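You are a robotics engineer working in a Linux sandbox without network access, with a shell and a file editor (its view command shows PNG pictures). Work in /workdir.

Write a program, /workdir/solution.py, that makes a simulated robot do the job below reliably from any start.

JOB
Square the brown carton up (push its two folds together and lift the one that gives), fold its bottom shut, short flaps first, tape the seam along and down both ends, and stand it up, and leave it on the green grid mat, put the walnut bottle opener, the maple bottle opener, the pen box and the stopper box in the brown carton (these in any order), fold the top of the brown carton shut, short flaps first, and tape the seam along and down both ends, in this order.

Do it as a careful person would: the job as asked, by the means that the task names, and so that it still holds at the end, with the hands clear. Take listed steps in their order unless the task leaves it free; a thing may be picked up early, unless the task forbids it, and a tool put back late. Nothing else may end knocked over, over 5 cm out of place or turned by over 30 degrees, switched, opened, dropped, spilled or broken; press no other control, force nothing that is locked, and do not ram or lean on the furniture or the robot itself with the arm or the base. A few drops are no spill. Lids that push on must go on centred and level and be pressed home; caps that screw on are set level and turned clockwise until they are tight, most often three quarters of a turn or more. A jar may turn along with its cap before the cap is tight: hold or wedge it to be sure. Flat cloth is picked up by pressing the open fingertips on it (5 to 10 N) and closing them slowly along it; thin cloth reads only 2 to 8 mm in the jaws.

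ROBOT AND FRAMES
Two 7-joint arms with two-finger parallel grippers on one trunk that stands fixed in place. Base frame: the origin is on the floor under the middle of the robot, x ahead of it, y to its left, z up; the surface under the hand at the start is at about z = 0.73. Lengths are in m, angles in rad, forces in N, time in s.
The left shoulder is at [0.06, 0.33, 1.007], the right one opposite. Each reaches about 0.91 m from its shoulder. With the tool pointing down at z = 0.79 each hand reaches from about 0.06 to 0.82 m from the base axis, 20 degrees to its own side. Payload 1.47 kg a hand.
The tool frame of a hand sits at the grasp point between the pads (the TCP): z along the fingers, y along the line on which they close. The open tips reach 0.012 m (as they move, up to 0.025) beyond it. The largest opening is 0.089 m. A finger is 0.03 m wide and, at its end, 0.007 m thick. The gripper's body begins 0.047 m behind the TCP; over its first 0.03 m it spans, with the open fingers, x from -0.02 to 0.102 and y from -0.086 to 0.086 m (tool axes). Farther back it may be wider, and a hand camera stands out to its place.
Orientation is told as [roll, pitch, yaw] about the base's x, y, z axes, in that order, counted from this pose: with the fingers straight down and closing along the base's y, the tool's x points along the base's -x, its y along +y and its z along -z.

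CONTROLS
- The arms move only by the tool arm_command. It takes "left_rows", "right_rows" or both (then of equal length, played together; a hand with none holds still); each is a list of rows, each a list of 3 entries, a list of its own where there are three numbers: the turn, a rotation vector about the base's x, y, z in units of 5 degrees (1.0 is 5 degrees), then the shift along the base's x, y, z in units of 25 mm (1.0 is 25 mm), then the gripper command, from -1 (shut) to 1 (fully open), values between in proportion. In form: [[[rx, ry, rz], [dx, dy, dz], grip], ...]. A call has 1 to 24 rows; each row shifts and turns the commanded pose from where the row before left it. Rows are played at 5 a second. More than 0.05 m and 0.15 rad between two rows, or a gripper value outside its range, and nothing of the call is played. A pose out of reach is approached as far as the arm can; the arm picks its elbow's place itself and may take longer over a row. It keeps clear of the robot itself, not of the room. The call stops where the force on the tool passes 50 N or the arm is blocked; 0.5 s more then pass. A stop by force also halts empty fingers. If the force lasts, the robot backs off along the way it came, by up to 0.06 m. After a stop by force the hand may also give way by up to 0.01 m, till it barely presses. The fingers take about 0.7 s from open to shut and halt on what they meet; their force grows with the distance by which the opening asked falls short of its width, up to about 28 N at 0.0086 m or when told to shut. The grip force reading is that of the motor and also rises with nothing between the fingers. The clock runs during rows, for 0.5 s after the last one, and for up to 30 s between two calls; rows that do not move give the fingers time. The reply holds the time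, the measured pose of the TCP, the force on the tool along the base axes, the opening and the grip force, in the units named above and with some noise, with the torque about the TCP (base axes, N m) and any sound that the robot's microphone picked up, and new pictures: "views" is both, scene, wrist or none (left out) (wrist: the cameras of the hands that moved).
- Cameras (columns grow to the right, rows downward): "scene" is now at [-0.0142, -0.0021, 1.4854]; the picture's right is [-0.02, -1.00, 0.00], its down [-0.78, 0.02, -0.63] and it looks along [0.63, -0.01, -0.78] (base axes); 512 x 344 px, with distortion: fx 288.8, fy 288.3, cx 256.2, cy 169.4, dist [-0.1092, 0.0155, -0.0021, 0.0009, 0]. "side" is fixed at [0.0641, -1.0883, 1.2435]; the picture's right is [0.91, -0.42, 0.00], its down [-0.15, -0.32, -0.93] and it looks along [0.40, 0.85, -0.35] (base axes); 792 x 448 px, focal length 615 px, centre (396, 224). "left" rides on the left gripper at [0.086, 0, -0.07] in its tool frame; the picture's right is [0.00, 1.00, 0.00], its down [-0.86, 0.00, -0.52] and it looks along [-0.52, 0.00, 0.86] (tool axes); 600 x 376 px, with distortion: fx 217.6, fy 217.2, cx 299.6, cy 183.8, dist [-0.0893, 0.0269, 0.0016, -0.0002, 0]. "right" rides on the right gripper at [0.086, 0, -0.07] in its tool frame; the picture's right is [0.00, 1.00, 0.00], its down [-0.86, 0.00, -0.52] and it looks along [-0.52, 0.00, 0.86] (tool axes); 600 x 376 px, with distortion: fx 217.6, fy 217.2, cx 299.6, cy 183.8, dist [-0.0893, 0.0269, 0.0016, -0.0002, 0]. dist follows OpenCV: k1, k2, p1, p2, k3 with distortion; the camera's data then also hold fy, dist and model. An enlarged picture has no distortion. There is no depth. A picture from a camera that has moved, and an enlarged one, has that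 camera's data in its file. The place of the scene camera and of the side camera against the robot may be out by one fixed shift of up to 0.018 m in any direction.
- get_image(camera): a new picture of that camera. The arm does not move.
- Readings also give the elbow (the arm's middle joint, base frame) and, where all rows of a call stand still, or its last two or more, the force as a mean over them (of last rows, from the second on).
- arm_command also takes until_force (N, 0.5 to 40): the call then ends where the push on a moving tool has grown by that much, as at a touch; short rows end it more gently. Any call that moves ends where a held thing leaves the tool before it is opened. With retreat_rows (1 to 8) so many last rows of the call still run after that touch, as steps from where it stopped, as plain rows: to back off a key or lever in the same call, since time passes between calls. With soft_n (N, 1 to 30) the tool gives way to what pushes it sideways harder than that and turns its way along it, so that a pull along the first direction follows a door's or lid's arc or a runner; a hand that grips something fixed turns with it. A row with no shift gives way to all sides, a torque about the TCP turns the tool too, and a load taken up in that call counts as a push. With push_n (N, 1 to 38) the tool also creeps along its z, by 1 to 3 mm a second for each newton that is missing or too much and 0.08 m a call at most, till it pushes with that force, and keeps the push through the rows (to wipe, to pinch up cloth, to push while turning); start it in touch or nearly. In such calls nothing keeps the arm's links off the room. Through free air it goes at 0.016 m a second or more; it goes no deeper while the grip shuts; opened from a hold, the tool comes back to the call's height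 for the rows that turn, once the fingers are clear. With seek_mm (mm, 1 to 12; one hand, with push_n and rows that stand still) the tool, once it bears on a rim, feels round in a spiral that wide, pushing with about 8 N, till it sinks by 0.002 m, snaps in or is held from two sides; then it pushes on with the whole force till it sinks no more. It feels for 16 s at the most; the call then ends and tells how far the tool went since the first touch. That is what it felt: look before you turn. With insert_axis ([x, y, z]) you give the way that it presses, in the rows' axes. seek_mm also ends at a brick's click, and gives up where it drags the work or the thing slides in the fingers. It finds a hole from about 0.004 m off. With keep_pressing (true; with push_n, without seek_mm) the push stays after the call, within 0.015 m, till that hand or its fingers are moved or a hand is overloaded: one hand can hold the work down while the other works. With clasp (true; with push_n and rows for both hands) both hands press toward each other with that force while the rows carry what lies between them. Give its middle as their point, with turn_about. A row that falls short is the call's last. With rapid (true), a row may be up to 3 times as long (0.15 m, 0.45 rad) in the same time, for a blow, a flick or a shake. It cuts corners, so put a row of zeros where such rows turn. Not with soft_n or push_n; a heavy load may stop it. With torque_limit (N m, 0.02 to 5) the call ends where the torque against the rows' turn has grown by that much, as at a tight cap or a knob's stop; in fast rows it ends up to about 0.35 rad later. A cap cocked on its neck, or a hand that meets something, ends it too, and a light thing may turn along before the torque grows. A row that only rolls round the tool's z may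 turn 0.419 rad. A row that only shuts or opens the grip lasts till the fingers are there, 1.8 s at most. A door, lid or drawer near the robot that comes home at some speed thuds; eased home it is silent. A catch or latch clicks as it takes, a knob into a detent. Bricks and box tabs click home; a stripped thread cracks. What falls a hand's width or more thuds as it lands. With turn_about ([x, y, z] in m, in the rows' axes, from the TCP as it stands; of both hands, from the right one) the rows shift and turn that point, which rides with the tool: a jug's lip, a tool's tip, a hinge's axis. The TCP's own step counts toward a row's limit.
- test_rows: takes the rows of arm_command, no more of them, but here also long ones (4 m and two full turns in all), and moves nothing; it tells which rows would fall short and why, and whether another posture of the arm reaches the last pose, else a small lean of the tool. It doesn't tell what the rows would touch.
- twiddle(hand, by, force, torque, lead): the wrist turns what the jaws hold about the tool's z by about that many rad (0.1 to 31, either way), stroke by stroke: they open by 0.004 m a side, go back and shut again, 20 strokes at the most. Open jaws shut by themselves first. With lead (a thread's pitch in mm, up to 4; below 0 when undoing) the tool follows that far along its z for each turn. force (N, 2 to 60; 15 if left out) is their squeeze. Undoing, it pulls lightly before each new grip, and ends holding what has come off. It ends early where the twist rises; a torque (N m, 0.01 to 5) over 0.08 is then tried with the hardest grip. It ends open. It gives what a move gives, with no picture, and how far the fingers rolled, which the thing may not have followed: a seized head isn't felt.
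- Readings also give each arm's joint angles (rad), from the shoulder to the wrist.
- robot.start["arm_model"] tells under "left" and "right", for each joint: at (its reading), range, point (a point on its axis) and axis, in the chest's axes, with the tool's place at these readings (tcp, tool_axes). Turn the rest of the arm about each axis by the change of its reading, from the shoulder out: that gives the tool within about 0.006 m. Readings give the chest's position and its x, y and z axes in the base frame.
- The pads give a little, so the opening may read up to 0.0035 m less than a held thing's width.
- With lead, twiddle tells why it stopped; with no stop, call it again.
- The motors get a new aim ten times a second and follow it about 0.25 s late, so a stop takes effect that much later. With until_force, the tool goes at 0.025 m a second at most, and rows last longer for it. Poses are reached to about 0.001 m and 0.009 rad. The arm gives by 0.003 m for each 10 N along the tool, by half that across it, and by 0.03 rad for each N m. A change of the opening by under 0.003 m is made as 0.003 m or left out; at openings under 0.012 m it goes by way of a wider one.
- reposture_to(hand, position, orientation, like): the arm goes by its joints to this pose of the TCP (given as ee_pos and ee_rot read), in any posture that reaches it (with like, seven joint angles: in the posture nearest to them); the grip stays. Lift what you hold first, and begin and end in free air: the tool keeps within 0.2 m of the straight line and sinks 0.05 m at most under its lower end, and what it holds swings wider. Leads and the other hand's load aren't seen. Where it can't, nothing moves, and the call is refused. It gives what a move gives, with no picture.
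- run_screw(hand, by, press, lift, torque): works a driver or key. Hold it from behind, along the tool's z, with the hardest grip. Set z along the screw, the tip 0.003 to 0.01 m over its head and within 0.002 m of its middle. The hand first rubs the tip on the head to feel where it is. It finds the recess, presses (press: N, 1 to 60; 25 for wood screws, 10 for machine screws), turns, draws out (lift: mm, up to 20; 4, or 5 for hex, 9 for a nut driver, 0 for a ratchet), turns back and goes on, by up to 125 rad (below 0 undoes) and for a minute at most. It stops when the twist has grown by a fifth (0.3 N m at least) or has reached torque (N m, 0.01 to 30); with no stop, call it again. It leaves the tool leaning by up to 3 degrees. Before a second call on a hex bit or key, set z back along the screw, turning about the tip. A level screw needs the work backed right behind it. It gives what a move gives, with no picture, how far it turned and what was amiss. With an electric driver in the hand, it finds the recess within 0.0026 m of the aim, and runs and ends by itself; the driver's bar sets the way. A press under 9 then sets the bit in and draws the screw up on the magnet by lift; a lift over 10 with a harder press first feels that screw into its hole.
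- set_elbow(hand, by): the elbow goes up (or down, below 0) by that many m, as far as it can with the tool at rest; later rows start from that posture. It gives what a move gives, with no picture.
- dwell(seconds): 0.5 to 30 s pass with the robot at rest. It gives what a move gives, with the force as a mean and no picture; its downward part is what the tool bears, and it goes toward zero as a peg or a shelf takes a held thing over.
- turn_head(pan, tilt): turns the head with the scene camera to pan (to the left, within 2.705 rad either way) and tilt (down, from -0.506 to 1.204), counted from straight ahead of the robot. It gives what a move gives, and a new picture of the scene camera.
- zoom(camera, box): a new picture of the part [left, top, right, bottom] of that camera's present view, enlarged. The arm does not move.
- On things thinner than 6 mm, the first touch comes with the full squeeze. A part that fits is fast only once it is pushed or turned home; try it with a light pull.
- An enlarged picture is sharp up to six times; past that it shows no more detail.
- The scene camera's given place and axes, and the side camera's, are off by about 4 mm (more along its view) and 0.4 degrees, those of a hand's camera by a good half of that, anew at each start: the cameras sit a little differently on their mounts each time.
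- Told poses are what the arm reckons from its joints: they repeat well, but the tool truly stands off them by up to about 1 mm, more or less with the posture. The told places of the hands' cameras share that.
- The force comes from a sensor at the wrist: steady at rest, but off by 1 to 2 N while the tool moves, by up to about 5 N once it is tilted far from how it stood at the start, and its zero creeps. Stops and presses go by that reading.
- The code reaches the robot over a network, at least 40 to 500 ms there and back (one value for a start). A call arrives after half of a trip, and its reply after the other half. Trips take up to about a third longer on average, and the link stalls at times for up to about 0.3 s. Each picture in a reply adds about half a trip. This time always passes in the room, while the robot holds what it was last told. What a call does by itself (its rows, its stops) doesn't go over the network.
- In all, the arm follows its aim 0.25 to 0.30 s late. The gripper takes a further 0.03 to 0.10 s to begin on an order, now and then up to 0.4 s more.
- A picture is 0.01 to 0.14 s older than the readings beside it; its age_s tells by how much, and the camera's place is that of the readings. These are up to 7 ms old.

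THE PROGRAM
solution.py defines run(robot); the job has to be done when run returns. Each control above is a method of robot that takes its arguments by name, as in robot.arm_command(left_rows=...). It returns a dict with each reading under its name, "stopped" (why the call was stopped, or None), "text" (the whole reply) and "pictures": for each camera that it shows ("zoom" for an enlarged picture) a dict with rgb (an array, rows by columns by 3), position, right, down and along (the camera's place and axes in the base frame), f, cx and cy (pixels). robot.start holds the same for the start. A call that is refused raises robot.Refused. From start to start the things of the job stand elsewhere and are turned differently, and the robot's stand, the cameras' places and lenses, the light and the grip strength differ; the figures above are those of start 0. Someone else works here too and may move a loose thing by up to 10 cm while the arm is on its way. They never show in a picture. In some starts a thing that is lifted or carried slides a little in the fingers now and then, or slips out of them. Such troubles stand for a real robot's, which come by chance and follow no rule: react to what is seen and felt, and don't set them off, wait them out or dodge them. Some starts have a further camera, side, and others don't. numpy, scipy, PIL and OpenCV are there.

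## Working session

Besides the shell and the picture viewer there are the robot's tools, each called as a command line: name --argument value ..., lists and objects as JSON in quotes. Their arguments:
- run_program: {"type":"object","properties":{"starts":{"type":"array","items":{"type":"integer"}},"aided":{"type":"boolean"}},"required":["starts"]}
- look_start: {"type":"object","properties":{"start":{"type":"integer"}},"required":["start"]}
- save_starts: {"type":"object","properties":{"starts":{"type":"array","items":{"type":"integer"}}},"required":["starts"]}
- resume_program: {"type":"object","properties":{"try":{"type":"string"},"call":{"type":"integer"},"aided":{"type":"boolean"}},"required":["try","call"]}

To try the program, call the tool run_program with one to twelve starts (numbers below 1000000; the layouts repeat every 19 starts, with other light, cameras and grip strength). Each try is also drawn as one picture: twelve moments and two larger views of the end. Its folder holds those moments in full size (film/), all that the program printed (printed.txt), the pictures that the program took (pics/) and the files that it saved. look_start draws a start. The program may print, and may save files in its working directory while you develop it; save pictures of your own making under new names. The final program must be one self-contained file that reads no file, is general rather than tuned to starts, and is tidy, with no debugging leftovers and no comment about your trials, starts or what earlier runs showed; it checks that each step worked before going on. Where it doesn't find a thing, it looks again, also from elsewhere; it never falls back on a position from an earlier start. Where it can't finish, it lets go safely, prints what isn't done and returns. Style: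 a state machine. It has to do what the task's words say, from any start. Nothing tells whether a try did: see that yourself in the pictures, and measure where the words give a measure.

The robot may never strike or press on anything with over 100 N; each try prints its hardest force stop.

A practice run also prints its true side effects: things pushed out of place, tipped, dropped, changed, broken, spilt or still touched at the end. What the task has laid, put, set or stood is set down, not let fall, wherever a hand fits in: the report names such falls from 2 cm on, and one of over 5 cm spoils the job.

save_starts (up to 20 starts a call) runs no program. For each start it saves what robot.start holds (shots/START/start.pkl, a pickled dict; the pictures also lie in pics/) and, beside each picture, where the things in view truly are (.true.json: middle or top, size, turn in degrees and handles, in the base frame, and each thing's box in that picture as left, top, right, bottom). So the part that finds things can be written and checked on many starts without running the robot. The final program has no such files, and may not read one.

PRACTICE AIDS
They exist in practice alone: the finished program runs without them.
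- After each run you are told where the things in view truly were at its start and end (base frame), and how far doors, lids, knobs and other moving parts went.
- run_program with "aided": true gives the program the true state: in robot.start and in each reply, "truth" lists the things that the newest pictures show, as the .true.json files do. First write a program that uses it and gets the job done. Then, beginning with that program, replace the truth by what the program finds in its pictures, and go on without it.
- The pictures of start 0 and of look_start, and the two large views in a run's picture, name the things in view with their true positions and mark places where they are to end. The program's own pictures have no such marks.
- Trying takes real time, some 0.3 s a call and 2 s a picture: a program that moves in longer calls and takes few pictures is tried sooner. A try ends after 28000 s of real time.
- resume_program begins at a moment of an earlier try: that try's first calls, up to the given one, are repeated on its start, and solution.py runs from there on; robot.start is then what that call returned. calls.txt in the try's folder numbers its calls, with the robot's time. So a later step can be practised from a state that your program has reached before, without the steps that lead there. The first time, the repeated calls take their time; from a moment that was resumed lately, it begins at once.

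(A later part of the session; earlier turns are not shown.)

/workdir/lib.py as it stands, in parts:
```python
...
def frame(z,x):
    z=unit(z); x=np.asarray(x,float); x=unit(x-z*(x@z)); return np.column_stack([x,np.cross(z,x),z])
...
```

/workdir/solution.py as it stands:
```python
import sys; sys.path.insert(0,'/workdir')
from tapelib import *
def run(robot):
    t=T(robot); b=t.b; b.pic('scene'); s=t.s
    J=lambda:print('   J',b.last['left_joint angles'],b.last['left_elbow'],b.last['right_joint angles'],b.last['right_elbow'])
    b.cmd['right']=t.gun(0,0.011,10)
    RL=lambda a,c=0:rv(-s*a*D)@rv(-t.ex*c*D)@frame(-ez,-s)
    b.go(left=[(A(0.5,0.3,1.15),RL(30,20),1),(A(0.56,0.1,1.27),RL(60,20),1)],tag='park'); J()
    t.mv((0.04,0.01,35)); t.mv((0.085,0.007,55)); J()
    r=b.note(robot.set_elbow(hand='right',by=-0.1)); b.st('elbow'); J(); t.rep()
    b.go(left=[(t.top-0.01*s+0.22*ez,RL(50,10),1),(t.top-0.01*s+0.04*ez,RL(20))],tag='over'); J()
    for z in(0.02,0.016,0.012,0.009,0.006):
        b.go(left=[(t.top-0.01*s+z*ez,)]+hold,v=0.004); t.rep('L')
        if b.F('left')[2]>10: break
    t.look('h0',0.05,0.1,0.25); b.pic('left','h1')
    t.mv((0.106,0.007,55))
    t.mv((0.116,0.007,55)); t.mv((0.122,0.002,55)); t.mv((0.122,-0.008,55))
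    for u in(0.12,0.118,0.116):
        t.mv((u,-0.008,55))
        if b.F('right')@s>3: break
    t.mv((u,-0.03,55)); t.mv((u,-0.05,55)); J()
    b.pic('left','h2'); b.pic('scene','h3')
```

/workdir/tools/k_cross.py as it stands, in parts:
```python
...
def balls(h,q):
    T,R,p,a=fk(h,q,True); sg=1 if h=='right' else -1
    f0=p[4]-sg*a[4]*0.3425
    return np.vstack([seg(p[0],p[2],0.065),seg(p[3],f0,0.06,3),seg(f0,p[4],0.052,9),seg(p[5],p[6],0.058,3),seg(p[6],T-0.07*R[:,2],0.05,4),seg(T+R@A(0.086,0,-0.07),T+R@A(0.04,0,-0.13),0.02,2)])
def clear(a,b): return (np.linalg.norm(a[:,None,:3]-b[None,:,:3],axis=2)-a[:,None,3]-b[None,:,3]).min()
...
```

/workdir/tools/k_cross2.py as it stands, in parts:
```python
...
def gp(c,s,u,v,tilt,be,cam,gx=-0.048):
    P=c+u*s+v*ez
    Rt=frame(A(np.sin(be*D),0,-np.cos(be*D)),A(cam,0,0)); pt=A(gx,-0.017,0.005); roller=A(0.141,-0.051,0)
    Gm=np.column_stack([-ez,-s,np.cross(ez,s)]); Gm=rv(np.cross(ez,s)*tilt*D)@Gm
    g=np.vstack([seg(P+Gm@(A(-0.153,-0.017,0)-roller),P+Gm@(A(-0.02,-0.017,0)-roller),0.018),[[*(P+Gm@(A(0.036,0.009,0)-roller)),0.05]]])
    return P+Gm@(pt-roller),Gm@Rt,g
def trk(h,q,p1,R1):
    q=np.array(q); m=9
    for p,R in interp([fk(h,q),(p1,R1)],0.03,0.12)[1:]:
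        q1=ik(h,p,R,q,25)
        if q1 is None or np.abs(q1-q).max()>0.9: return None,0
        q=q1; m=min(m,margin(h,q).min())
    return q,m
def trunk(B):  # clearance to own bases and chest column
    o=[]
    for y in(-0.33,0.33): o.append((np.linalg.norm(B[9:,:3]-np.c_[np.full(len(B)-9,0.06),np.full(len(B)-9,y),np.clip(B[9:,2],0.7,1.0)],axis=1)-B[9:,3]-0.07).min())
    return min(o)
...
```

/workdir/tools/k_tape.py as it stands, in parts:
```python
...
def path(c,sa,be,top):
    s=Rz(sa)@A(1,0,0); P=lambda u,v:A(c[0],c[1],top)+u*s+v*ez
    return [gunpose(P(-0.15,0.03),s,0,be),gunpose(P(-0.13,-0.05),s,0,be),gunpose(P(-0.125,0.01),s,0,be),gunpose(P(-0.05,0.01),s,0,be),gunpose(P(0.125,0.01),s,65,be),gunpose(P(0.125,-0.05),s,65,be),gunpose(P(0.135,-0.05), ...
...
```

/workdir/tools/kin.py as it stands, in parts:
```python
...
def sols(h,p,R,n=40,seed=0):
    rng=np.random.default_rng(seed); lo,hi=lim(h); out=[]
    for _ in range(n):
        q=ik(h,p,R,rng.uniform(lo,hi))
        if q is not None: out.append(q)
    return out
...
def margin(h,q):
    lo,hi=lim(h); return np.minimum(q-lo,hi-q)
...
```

```bash
cd /workdir; cat > tools/k_cross3.py <<'E'
import sys; sys.path.insert(0,'/workdir/tools')
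from k_cross2 import *
for c in(A(0.565,-0.15,0.904),A(0.565,-0.15,0.826),A(0.5,-0.1,0.904)):
  for sa in(90,105):
    s=Rz(sa)@ex; n=np.cross(s,ez); Ls=[]
    for lx,ly in((0,0),(0,15),(15,0),(15,15),(0,30)):
        R2=rv(-s*lx*D)@rv(-n*ly*D)@frame(-ez,-s)
        for q in sols('left',c+0.012*ez+0.01*s,R2,n=12):
            if margin('left',q).min()>0.2 and q[5]>0: Ls.append((lx,ly,q,balls('left',q)))
    for be in(0,15,30):
      for te in(55,75):
        WP=[(-0.125,-0.045,-30),(-0.12,0.012,-10),(-0.09,0.012,10),(-0.02,0.012,10),(0.11,0.012,te),(0.125,-0.012,te),(0.125,-0.045,te)]
        res=[]
        for q0 in sols('right',*gp(c,s,*WP[0],be,1)[:2],n=14):
            q=q0; mm=margin('right',q).min(); tr=9; zl=9; Bs=[]
            for i,w in enumerate(WP):
                p,R,g=gp(c,s,*w,be,1); q,m=trk('right',q,p,R)
                if q is None: break
                mm=min(mm,m); B=balls('right',q); tr=min(tr,trunk(B)); zl=min(zl,(B[:,2]-B[:,3]).min())
                if i>4: Bs.append(np.vstack([B,g]))
            else:
                B=np.vstack(Bs); cl=[clear(B,l[3]) for l in Ls]; k=int(np.argmax(cl))
                res.append((min(cl[k],mm/3,tr,zl-0.74),cl[k],np.median(cl),mm,zl,Ls[k][0],Ls[k][1],q0,q,Ls[k][2]))
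        res.sort(key=lambda r:-r[0])
        print(c,sa,be,te,len(res),end=' ')
        for r in res[:1]: print(np.round(r[:7],3),np.round(r[7],1),np.round(r[8],1),np.round(r[9],1),end='')
        print(flush=True)
E
time python3 tools/k_cross3.py
```

```text
[ 0.565 -0.15   0.904] 90 0 55 0 
[ 0.565 -0.15   0.904] 90 0 75 0 
[ 0.565 -0.15   0.904] 90 15 55 6 [ 0.006  0.068  0.03   0.019  0.808 15.     0.   ] [-1.6 -1.1  1.3  2.7  2.5  1.2  1.8] [-1.2 -2.   1.3  1.8  1.1  0.7  3. ] [-1.9 -0.8  2.4  1.3  0.4  1.  -1. ]
[ 0.565 -0.15   0.904] 90 15 75 5 [ 0.045  0.045 -0.014  0.272  0.879 15.    15.   ] [-2.   1.8  1.6  2.6 -2.5  0.6 -1.8] [ 0.5  1.   0.9  1.6 -2.2  1.8 -2.3] [-0.1  1.2  1.5  1.5 -1.4  1.2 -0.2]
[ 0.565 -0.15   0.904] 90 30 55 4 [ 0.003  0.068 -0.     0.008  0.829 15.     0.   ] [-1.7 -0.9  1.2  2.6  2.1  1.3  1.9] [-1.4 -2.   1.1  1.5  1.   1.1  3. ] [-1.9 -0.8  2.4  1.3  0.4  1.  -1. ]
[ 0.565 -0.15   0.904] 90 30 75 4 [ 0.031  0.031 -0.009  0.552  0.9    0.    30.   ] [-2.   1.4  1.7  2.5 -1.9  0.4 -2. ] [-1.6 -1.1  2.4  1.2 -0.9  1.2 -2.5] [ 0.4  0.6  0.4  1.5  0.3  0.7 -1.1]
[ 0.565 -0.15   0.904] 105 0 55 3 [0.039 0.039 0.015 0.154 0.852 0.    0.   ] [ 1.4 -1.8 -1.6  2.2 -2.8  0.3 -1.6] [ 2.9 -0.8 -1.8  2.3 -2.6  1.6 -1.9] [ 0.9  0.9 -0.4  0.9  0.3  1.4 -0.7]
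[ 0.565 -0.15   0.904] 105 0 75 2 [ 0.     0.077  0.031  0.     0.883 15.     0.   ] [-1.7  1.6  1.6  2.2 -3.1  0.2 -1.2] [ 0.2  0.7  1.   2.2 -2.5  1.5 -2.1] [ 0.2  1.1  1.3  1.1 -1.3  1.5 -0. ]
[ 0.565 -0.15   0.904] 105 15 55 6 [ 0.068  0.068  0.027  0.321  0.896 15.     0.   ] [-1.9 -0.4  1.5  2.4  2.2  1.1  1.4] [-0.9 -1.7  1.6  2.1  1.2  0.2  2.7] [ 1.1  0.8 -0.4  1.2  0.1  1.1 -0.6]
[ 0.565 -0.15   0.904] 105 15 75 6 [ 0.07   0.07   0.036  0.63   0.84  15.    15.   ] [-1.9 -0.4  1.5  2.4  2.2  1.1  1.4] [-1.3 -1.2  2.3  1.5  2.  -0.8  1.2] [ 1.1  0.6 -0.4  1.6  0.2  0.7 -0.7]
[ 0.565 -0.15   0.904] 105 30 55 6 [ 0.037  0.037 -0.005  0.196  0.867 15.     0.   ] [-2.  -0.2  1.6  2.2  1.7  0.9  1.7] [-0.9 -1.8  1.4  2.   1.   0.7  2.8] [ 1.1  0.8 -0.4  1.2  0.   1.1 -0.5]
[ 0.565 -0.15   0.904] 105 30 75 6 [ 0.059  0.059 -0.023  0.284  0.882 15.    15.   ] [-1.7  1.8  1.8  2.2 -1.6  0.7 -2.6] [ 0.5  0.9  0.9  1.8 -2.   1.9 -2.2] [-0.1  1.1  1.4  1.5 -1.4  1.2  0.1]
[ 0.565 -0.15   0.826] 90 0 55 0 
[ 0.565 -0.15   0.826] 90 0 75 0 
[ 0.565 -0.15   0.826] 90 15 55 5 [ 0.037  0.037  0.004  0.361  0.851 15.     0.   ] [-1.7 -0.8  1.5  2.7  2.7  1.2  1.4] [-1.7 -1.4  2.4  0.9  2.3 -1.   1.1] [ 0.9  0.8 -0.1  1.4 -0.1  0.8 -0.7]
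[ 0.565 -0.15   0.826] 90 15 75 4 [ 0.03   0.058 -0.013  0.089  0.815  0.    15.   ] [-1.9  1.5  1.4  2.5 -3.   0.4 -1.2] [ 0.6  1.1  0.8  1.5 -2.2  1.8 -2.2] [-0.   1.4  1.4  1.3 -1.2  1.3 -0.4]
[ 0.565 -0.15   0.826] 90 30 55 5 [ 0.004  0.004 -0.023  0.625  0.873 15.    15.   ] [ 1.2 -1.3 -1.7  2.4 -2.3  0.3 -1.6] [ 1.6  0.9 -0.8  1.5 -0.9  1.  -2.1] [ 0.8  0.7 -0.1  1.6  0.1  0.5 -0.9]
[ 0.565 -0.15   0.826] 90 30 75 5 [ 0.054  0.054  0.013  0.625  0.822 15.    15.   ] [ 1.2 -1.3 -1.7  2.4 -2.3  0.3 -1.6] [ 1.5  1.2 -0.7  1.2 -0.8  1.2 -2.4] [ 0.8  0.7 -0.1  1.6  0.1  0.5 -0.9]
[ 0.565 -0.15   0.826] 105 0 55 0 
[ 0.565 -0.15   0.826] 105 0 75 0 
[ 0.565 -0.15   0.826] 105 15 55 3 [ 0.058  0.058  0.032  0.22   0.851 15.     0.   ] [-1.4  0.4  1.2  2.3  2.2  0.6  0.8] [-1.1 -1.5  1.8  1.6  2.8 -0.4  1. ] [ 1.   0.8 -0.2  1.3 -0.1  0.9 -0.4]
[ 0.565 -0.15   0.826] 105 15 75 3 [ 0.042  0.093  0.073  0.175  0.782 15.     0.   ] [-1.4  0.4  1.2  2.3  2.2  0.6  0.8] [-1.2 -1.7  1.9  1.3  2.7 -0.6  0.8] [ 1.   0.8 -0.2  1.3 -0.1  0.9 -0.4]
[ 0.565 -0.15   0.826] 105 30 55 4 [ 0.028  0.028 -0.004  0.387  0.873 15.     0.   ] [ 1.5 -1.2 -1.8  2.3 -1.3  0.  -2.7] [ 2.1  0.9 -1.2  2.  -0.9  0.5 -2. ] [ 0.2  1.2  1.3  1.2 -1.4  1.4  0. ]
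[ 0.565 -0.15   0.826] 105 30 75 4 [ 0.068  0.068  0.037  0.387  0.822 15.    15.   ] [ 1.5 -1.2 -1.8  2.3 -1.3  0.  -2.7] [ 2.   1.2 -1.1  1.8 -0.8  0.8 -2.2] [ 0.9  0.7 -0.2  1.6  0.   0.5 -0.6]
[ 0.5   -0.1    0.904] 90 0 55 0 
[ 0.5   -0.1    0.904] 90 0 75 0 
[ 0.5   -0.1    0.904] 90 15 55 6 [ 0.026  0.026 -0.005  0.336  0.929 15.     0.   ] [-2.2  1.5  1.7  2.8 -2.6  0.6 -1.4] [-1.5 -0.6  2.6  1.7 -1.3  1.1 -1.9] [-0.2  1.   1.5  1.7 -1.3  1.4 -0.1]
[ 0.5   -0.1    0.904] 90 15 75 6 [ 0.062  0.062  0.035  0.336  0.893 15.    15.   ] [-2.2  1.5  1.7  2.8 -2.6  0.6 -1.4] [-1.6 -0.9  2.6  1.4 -1.3  1.2 -2.2] [-0.3  0.6  1.2  1.9 -0.9  0.8 -0.3]
[ 0.5   -0.1    0.904] 90 30 55 3 [ 0.017  0.017 -0.008  0.399  0.938  0.    15.   ] [-2.1  1.6  1.8  2.8 -2.   0.6 -1.9] [-1.5 -0.8  2.4  1.4 -0.9  1.2 -2.2] [ 1.1  0.4 -0.4  1.7  0.5  0.9 -1.2]
[ 0.5   -0.1    0.904] 90 30 75 3 [ 0.06   0.06   0.033  0.399  0.9   15.    15.   ] [-2.1  1.6  1.8  2.8 -2.   0.6 -1.9] [-1.6 -1.1  2.5  1.  -0.9  1.4 -2.5] [ 1.1  0.3 -0.4  2.   0.3  0.5 -1. ]
[ 0.5   -0.1    0.904] 105 0 55 3 [ 0.068  0.068  0.031  0.297  0.885 15.     0.   ] [ 1.7  0.8 -1.8  2.8  2.8  1.3  1.4] [ 2.3  1.5 -1.4  1.8  2.4 -0.3  1.4] [-1.6 -0.6  2.2  1.7  0.3  0.9 -0.7]
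[ 0.5   -0.1    0.904] 105 0 75 3 [0.064 0.089 0.071 0.292 0.822 0.    0.   ] [ 1.7  0.8 -1.8  2.8  2.8  1.3  1.4] [ 2.2  1.6 -1.2  1.7  2.3 -0.4  1.2] [ 1.1  0.5 -0.4  1.5  0.2  1.2 -0.7]
[ 0.5   -0.1    0.904] 105 15 55 6 [ 0.033  0.033 -0.003  0.371  0.929  0.     0.   ] [-1.9  1.4  1.6  2.4 -2.5  0.2 -1.5] [-1.5 -0.3  2.7  2.  -1.6  1.1 -1.8] [ 1.1  0.5 -0.4  1.5  0.2  1.2 -0.7]
[ 0.5   -0.1    0.904] 105 15 75 6 [ 0.074  0.074  0.048  0.508  0.893 15.     0.   ] [ 1.3 -1.5 -1.6  2.5 -2.4  0.3 -1.7] [ 1.9  0.7 -0.7  1.9 -1.5  1.  -2. ] [-0.1  1.   1.5  1.6 -1.3  1.5  0.2]
[ 0.5   -0.1    0.904] 105 30 55 6 [ 0.026  0.026 -0.006  0.417  0.942  0.    15.   ] [-1.9  1.4  1.6  2.5 -1.6  0.3 -2.4] [-1.4 -0.4  2.6  1.8 -1.3  1.2 -2. ] [ 1.1  0.4 -0.4  1.8  0.4  0.8 -0.9]
[ 0.5   -0.1    0.904] 105 30 75 4 [ 0.048  0.048 -0.001  0.208  0.861 15.    15.   ] [-1.8  1.9  1.8  2.5 -1.7  0.8 -2.4] [ 0.7  0.9  0.9  1.6 -1.9  2.  -2.2] [-0.3  1.1  1.6  1.9 -1.4  1.3  0.2]
real	0m16.974s
user	0m16.996s
sys	0m0.076s
```

```bash
cd /workdir; ls; ls runs; cat lib.py
```

```text
__pycache__
exp_flip.py
exp_overfold.py
exp_short.py
exp_square.py
lib.py
pics
runs
shots
solution.py
start0
tapelib.py
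tmp
tools
002_start0
003_start10
004_start0
005_start0
006_start0
007_start0
008_start0
009_start0
010_start0
011_start0
012_start0
013_start0
014_start0
015_start0
016_start0
017_start0
018_start0
019_start0
020_start0
021_start0
022_start0
023_start0
024_start0
025_start0
026_start0
027_start0
028_start0
import numpy as np, json, time, cv2
from scipy.spatial.transform import Rotation as Rot
from PIL import Image
R0=np.diag([-1.,1.,-1.])
D=np.pi/180
def A(*a): return np.array(a,float)
def unit(v): v=np.asarray(v,float); return v/np.linalg.norm(v)
def rv(v): return Rot.from_rotvec(np.asarray(v,float)).as_matrix()
def Rx(a): return rv([a*D,0,0])
def Ry(a): return rv([0,a*D,0])
def Rz(a): return rv([0,0,a*D])
def rpy2R(r): return Rot.from_euler('xyz',r).as_matrix()@R0
def R2rpy(R): return Rot.from_matrix(R@R0.T).as_euler('xyz')
def frame(z,x):
    z=unit(z); x=np.asarray(x,float); x=unit(x-z*(x@z)); return np.column_stack([x,np.cross(z,x),z])
def g_of(w): return float(np.clip(w/0.089*2-1,-1,1))
np.set_printoptions(precision=4,suppress=True,linewidth=200)
class Bot:
    def __init__(s,robot):
        s.r=robot; s.last=robot.start; s.truth={}; s.n=0
        s.cmd={}; s.grip={}
        s.note(robot.start)
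        for h in('left','right'):
            s.cmd[h]=s.pose(h); 
            w=s.last[h+'_gripper_width']; s.grip[h]=-1 if s.last[h+'_gripper_force']>8 else g_of(w)
    def note(s,r):
        if 'left_ee_pos' in r: s.last=r
        s.seen=[t['name'] for t in r.get('truth') or []]
        for t in r.get('truth') or []: s.truth[t['name']]=t
        return r
    def pose(s,h): return np.array(s.last[h+'_ee_pos']),rpy2R(s.last[h+'_ee_rot'])
    def F(s,h): return np.array(s.last[h+'_ft_force'])
    def st(s,tag=''):
        r=s.last; o=f"[{r['clock']:.1f}] {tag}"
        for h in('left','right'):
            o+=f" | {h[0]} {np.array(r[h+'_ee_pos'])} F{r[h+'_ft_force']} w{r[h+'_gripper_width']:.4f}"
        ex=[l[:150].replace('the force on the tool changed by as much as was asked; the commanded pose now lies on the row','touch')[:110] for l in r['text'].split('\n') if not l.startswith(('clock','left_','right_','chest','head','left joints','right joints'))]
        print(o,*ex)
    def path(s,h,wps,v=0.04,w=0.12):
        p,R=s.cmd[h]; g=s.grip[h]; out=[]
        for wp in wps:
            p1=p if wp[0] is None else np.array(wp[0],float); R1=R if len(wp)<2 or wp[1] is None else wp[1]
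            g1=g if len(wp)<3 or wp[2] is None else wp[2]
            d=Rot.from_matrix(R1@R.T).as_rotvec()
            n=max(1,int(np.ceil(max(np.linalg.norm(p1-p)/v,np.linalg.norm(d)/w)-1e-6)))
            if len(wp)>3: n=max(n,wp[3])
            for i in range(1,n+1): out.append((p+(p1-p)*i/n,rv(d*i/n)@R,g1))
            p,R,g=p1,R1,g1
        return out
    def rows(s,h,pts):
        p,R=s.cmd[h]; rows=[]
        for p1,R1,g in pts:
            rows.append([(Rot.from_matrix(R1@R.T).as_rotvec()/(5*D)).tolist(),((p1-p)/0.025).tolist(),float(g)]); p,R=p1,R1
        return rows
    def go(s,left=None,right=None,v=0.04,w=0.12,tag=None,sync=False,**kw):
        P={h:s.path(h,x,v,w) for h,x in(('left',left),('right',right)) if x is not None}
        n=max(len(x) for x in P.values())
        for h in P: P[h]+= [P[h][-1]]*(n-len(P[h]))
        for i in range(0,n,24):
            a={h+'_rows':s.rows(h,P[h][i:i+24]) for h in P}
            k=dict(kw)
            if i+24<n: k.pop('views',None)
            r=s.note(s.r.arm_command(**a,**k)); s.n+=1
            for h in P:
                e=P[h][i:i+24][-1]; s.grip[h]=e[2]
                if r['stopped'] or 'push_n' in kw or 'soft_n' in kw: s.cmd[h]=s.pose(h)
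                else:
                    s.cmd[h]=(e[0],e[1])
                    err=np.linalg.norm(s.pose(h)[0]-e[0])
                    if err>0.006: print('   off',h,s.pose(h)[0]-e[0])
                    if sync: s.cmd[h]=s.pose(h)
            if r['stopped']: break
        if tag is not None or r['stopped']: s.st(tag or '')
        return r
    def repo(s,h,p,R,like=None):
        k={} if like is None else dict(like=list(map(float,like)))
        r=s.note(s.r.reposture_to(hand=h,position=list(map(float,p)),orientation=R2rpy(R).tolist(),**k)); s.cmd[h]=s.pose(h); return r
    def pic(s,cam,name=None):
        r=s.note(s.r.get_image(camera=cam)); p=r['pictures'][cam]
        if name: save(p,name)
        return p
    def zoom(s,cam,box,name=None):
        r=s.note(s.r.zoom(camera=cam,box=[int(b) for b in box])); p=r['pictures']['zoom']
        if name: save(p,name)
        return p
    def zat(s,cam,pt,rad,name):
        c=s.cams[cam]; u=proj(c,pt); d=(np.array(pt)-c['position'])@c['along']; k=c['f']*rad/d
        H,W=c['rgb'].shape[:2]
        return s.zoom(cam,[max(0,u[0]-k*W/H),max(0,u[1]-k),min(W,u[0]+k*W/H),min(H,u[1]+k)],name)
    def angles(s):
        return ' '.join(''.join(w[0] for w in n.split()[2:])+'=%d'%t['now']+('' if n in s.seen else '?') for n,t in sorted(s.truth.items()) if 'now' in t and (t['now'] or n not in s.seen))+' c=%s'%[s.truth['brown carton'].get(k) for k in('centre','yaw','tilt')]
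def save(p,name):
    Image.fromarray(p['rgb']).save(name+'.png')
    json.dump({k:(np.asarray(v).tolist()) for k,v in p.items() if k!='rgb'},open(name+'.json','w'))
def load(name):
    p={k:(np.array(v) if isinstance(v,list) else v) for k,v in json.load(open(name+'.json')).items()}
    p['rgb']=np.array(Image.open(name+'.png').convert('RGB')); return p
def proj(c,P):
    d=np.asarray(P,float)-c['position']; z=d@c['along']; x=d@c['right']/z; y=d@c['down']/z
    if c.get('dist') is not None:
        k1,k2,p1,p2,k3=c['dist']; r2=x*x+y*y; k=1+k1*r2+k2*r2*r2+k3*r2**3
        x,y=x*k+2*p1*x*y+p2*(r2+2*x*x),y*k+p1*(r2+2*y*y)+2*p2*x*y
    return np.stack([c['f']*x+c['cx'],c.get('fy',c['f'])*y+c['cy']],-1)
def ray(c,uv):
    uv=np.asarray(uv,float); xd=(uv[...,0]-c['cx'])/c['f']; yd=(uv[...,1]-c['cy'])/c.get('fy',c['f']); x,y=xd,yd
    if c.get('dist') is not None:
        k1,k2,p1,p2,k3=c['dist']
        for _ in range(20):
            r2=x*x+y*y; k=1+k1*r2+k2*r2*r2+k3*r2**3
            x,y=(xd-2*p1*x*y-p2*(r2+2*x*x))/k,(yd-p1*(r2+2*y*y)-2*p2*x*y)/k
    return x[...,None]*c['right']+y[...,None]*c['down']+c['along']
def onz(c,uv,z):
    d=ray(c,uv); return c['position']+d*((z-c['position'][2])/d[...,2])[...,None]
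```

```bash
cd /workdir; cat tapelib.py; echo ------; cat runs/025_start0/solution.py; echo ------; cat runs/021_start0/solution.py; echo -----; cat runs/027_start0/solution.py
```

```text
import sys; sys.path.insert(0,'/workdir')
from lib import *
import pickle
ez=A(0,0,1)
hold=[(None,None,None,3)]
class T:
    def __init__(t,robot,c=A(0.5265,-0.161,0.854),yaw=-6.93):
        t.b=b=Bot(robot); b.cams=pickle.load(open('/workdir/shots/0/start.pkl','rb'))['pictures']
        t.ex,t.s,_=Rz(yaw).T; t.top=c+0.05*ez; be=15*D
        t.Rt=frame(A(np.sin(be),0,-np.cos(be)),A(1,0,0)); t.k=A(-0.055,-0.017,0.005)-A(0.141,-0.051,0)
        t.known=set(b.truth)
    def gun(t,u,v,tilt=0):
        s=t.s; Gm=np.column_stack([-ez,-s,np.cross(ez,s)]); Gm=rv(np.cross(ez,s)*tilt*D)@Gm
        return t.top+u*s+v*ez+Gm@t.k,Gm@t.Rt
    def uv(t):
        p,R=t.b.pose('right'); Gm=R@t.Rt.T; d=p-Gm@t.k-t.top
        return np.round(A(d@t.s,d[2])*1000,1)
    def rep(t,tag=''):
        b=t.b; f=lambda h:np.round(A(b.F(h)@t.ex,b.F(h)@t.s,b.F(h)[2]),1)
        print(tag,t.uv(),'L',f('left'),'R',f('right'),np.round(b.last['right_ft_torque'],2),b.angles().replace('lw=92','').replace('rw=92','').replace('bw=87',''),[b.truth[n] for n in b.truth if n not in t.known and 'tape' in n and 'gun' not in n])
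    def mv(t,*pts,**k):
        k.setdefault('v',0.004)
        t.b.go(right=[t.gun(*p) for p in pts]+hold,**k); t.rep(pts[-1])
    def look(t,n,u,v,r=0.08,cam='side'): t.b.zat(cam,t.top+u*t.s+v*ez,r,n)
------
import sys; sys.path.insert(0,'/workdir')
from tapelib import *
def run(robot):
    t=T(robot); b=t.b; b.pic('scene')
    t.mv((-0.14,-0.045,-40),v=0.02)
    t.mv((-0.121,-0.045,-40))
    t.mv((-0.122,-0.002,-25))
    t.mv((-0.123,0.008,-20),(-0.12,0.016,-10)); t.look('h0',-0.11,0,0.06)
    t.mv((-0.105,0.016,10)); t.look('h1',-0.11,0,0.06)
    for v in(0.013,0.011,0.009,0.007):
        t.mv((-0.105,v,10))
        if b.F('right')[2]>1: break
    t.mv((-0.09,v,10)); t.mv((-0.04,v,10)); t.look('h2',-0.04,0,0.1)
    p=b.cmd['left'][0]
    b.go(left=[(p+0.025*ez,)]+hold,v=0.004); t.rep('Lup')
    b.go(left=[(p+0.1*ez+0.2*t.s,)]+hold,v=0.02); t.rep('Laway')
    t.mv((0,v,10)); t.look('h3',0,0,0.1)
------
import sys; sys.path.insert(0,'/workdir')
from lib import *
import pickle
ez=A(0,0,1)
def geom(b):
    T=b.truth; l=A(*T['brown carton left wall']['centre']); r=A(*T['brown carton right wall']['centre'])
    ey=unit((l-r)*[1,1,0]); return (l+r)/2,np.cross(ey,ez),ey
def run(robot):
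    b=Bot(robot); b.cams=pickle.load(open('/workdir/shots/0/start.pkl','rb'))['pictures']
    b.pic('scene')
    c,ex,ey=geom(b); top=c+0.05*ez; print(c,ex)
    hold=[(None,None,None,3)]
    rep=lambda t:print(t,np.round(b.F('left'),1),np.round(b.F('right'),1),b.angles()[-50:])
    G=Rz(3); g0=A(0.721,-0.486,0.759); be=15*D
    Rt=frame(A(np.sin(be),0,-np.cos(be)),A(1,0,0)); pt=A(-0.055,-0.017,0.005)
    p=g0+G@pt; R=G@Rt
    b.go(right=[(A(0.55,-0.45,1.05),)])
    b.repo('right',p+A(0,0,0.12),R,like=[0,0.3,0,1.8,0,0.3,0]); print(b.last['right_joint angles'])
    b.go(right=[(p+A(0,0,0.04),R,g_of(0.05)),(p,)],v=0.015,tag='at')
    b.go(right=[(None,None,-1)],tag='grip')
    b.go(right=[(p+A(0,0,0.1),),(p+A(0,0,0.3),)],v=0.025,tag='lift'); print(b.truth.get('red tape gun'))
    roller=A(0.141,-0.051,0); s=ey
    def gun(u,v,tilt=0):
        Gm=np.column_stack([-ez,-s,np.cross(ez,s)]); Gm=rv(np.cross(ez,s)*tilt*D)@Gm
        return top+u*s+v*ez+Gm@(pt-roller),Gm@Rt
    b.go(right=[gun(-0.25,0.05)]+hold,tag='nose'); print(b.last['right_joint angles'],b.truth.get('red tape gun'))
    b.zat('side',top-0.2*s+0.1*ez,0.22,'h0'); b.pic('right','h1')
    b.go(right=[gun(-0.16,0.03),gun(-0.145,-0.045)]+hold,v=0.02,tag='near')
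    b.zat('side',top-0.13*s,0.1,'h2'); b.zoom('right',[200,100,400,300],'h3')
-----
import sys; sys.path.insert(0,'/workdir')
from tapelib import *
def run(robot):
    t=T(robot); b=t.b; s=t.s
    b.go(left=[(A(0.45,0.35,1.15),)])
    b.go(right=[t.gun(0.2,0.06,0),t.gun(-0.3,0.06,-10)]); 
    RL=rv(-t.ex*50*D)@frame(-ez,-s)
    b.repo('left',t.top+0.22*s+0.0*ez,RL,like=[0.351, 0.616, 0.29, 1.2, -0.19, 1.5, -1.196])
    p=b.pic('left','h0'); b.cams['left']=p
    b.zat('left',t.top+0.1*s-0.02*ez,0.06,'h1')
    b.zat('scene',t.top,0.1,'h2'); t.look('h3',-0.05,0,0.1)
    t.rep()
```

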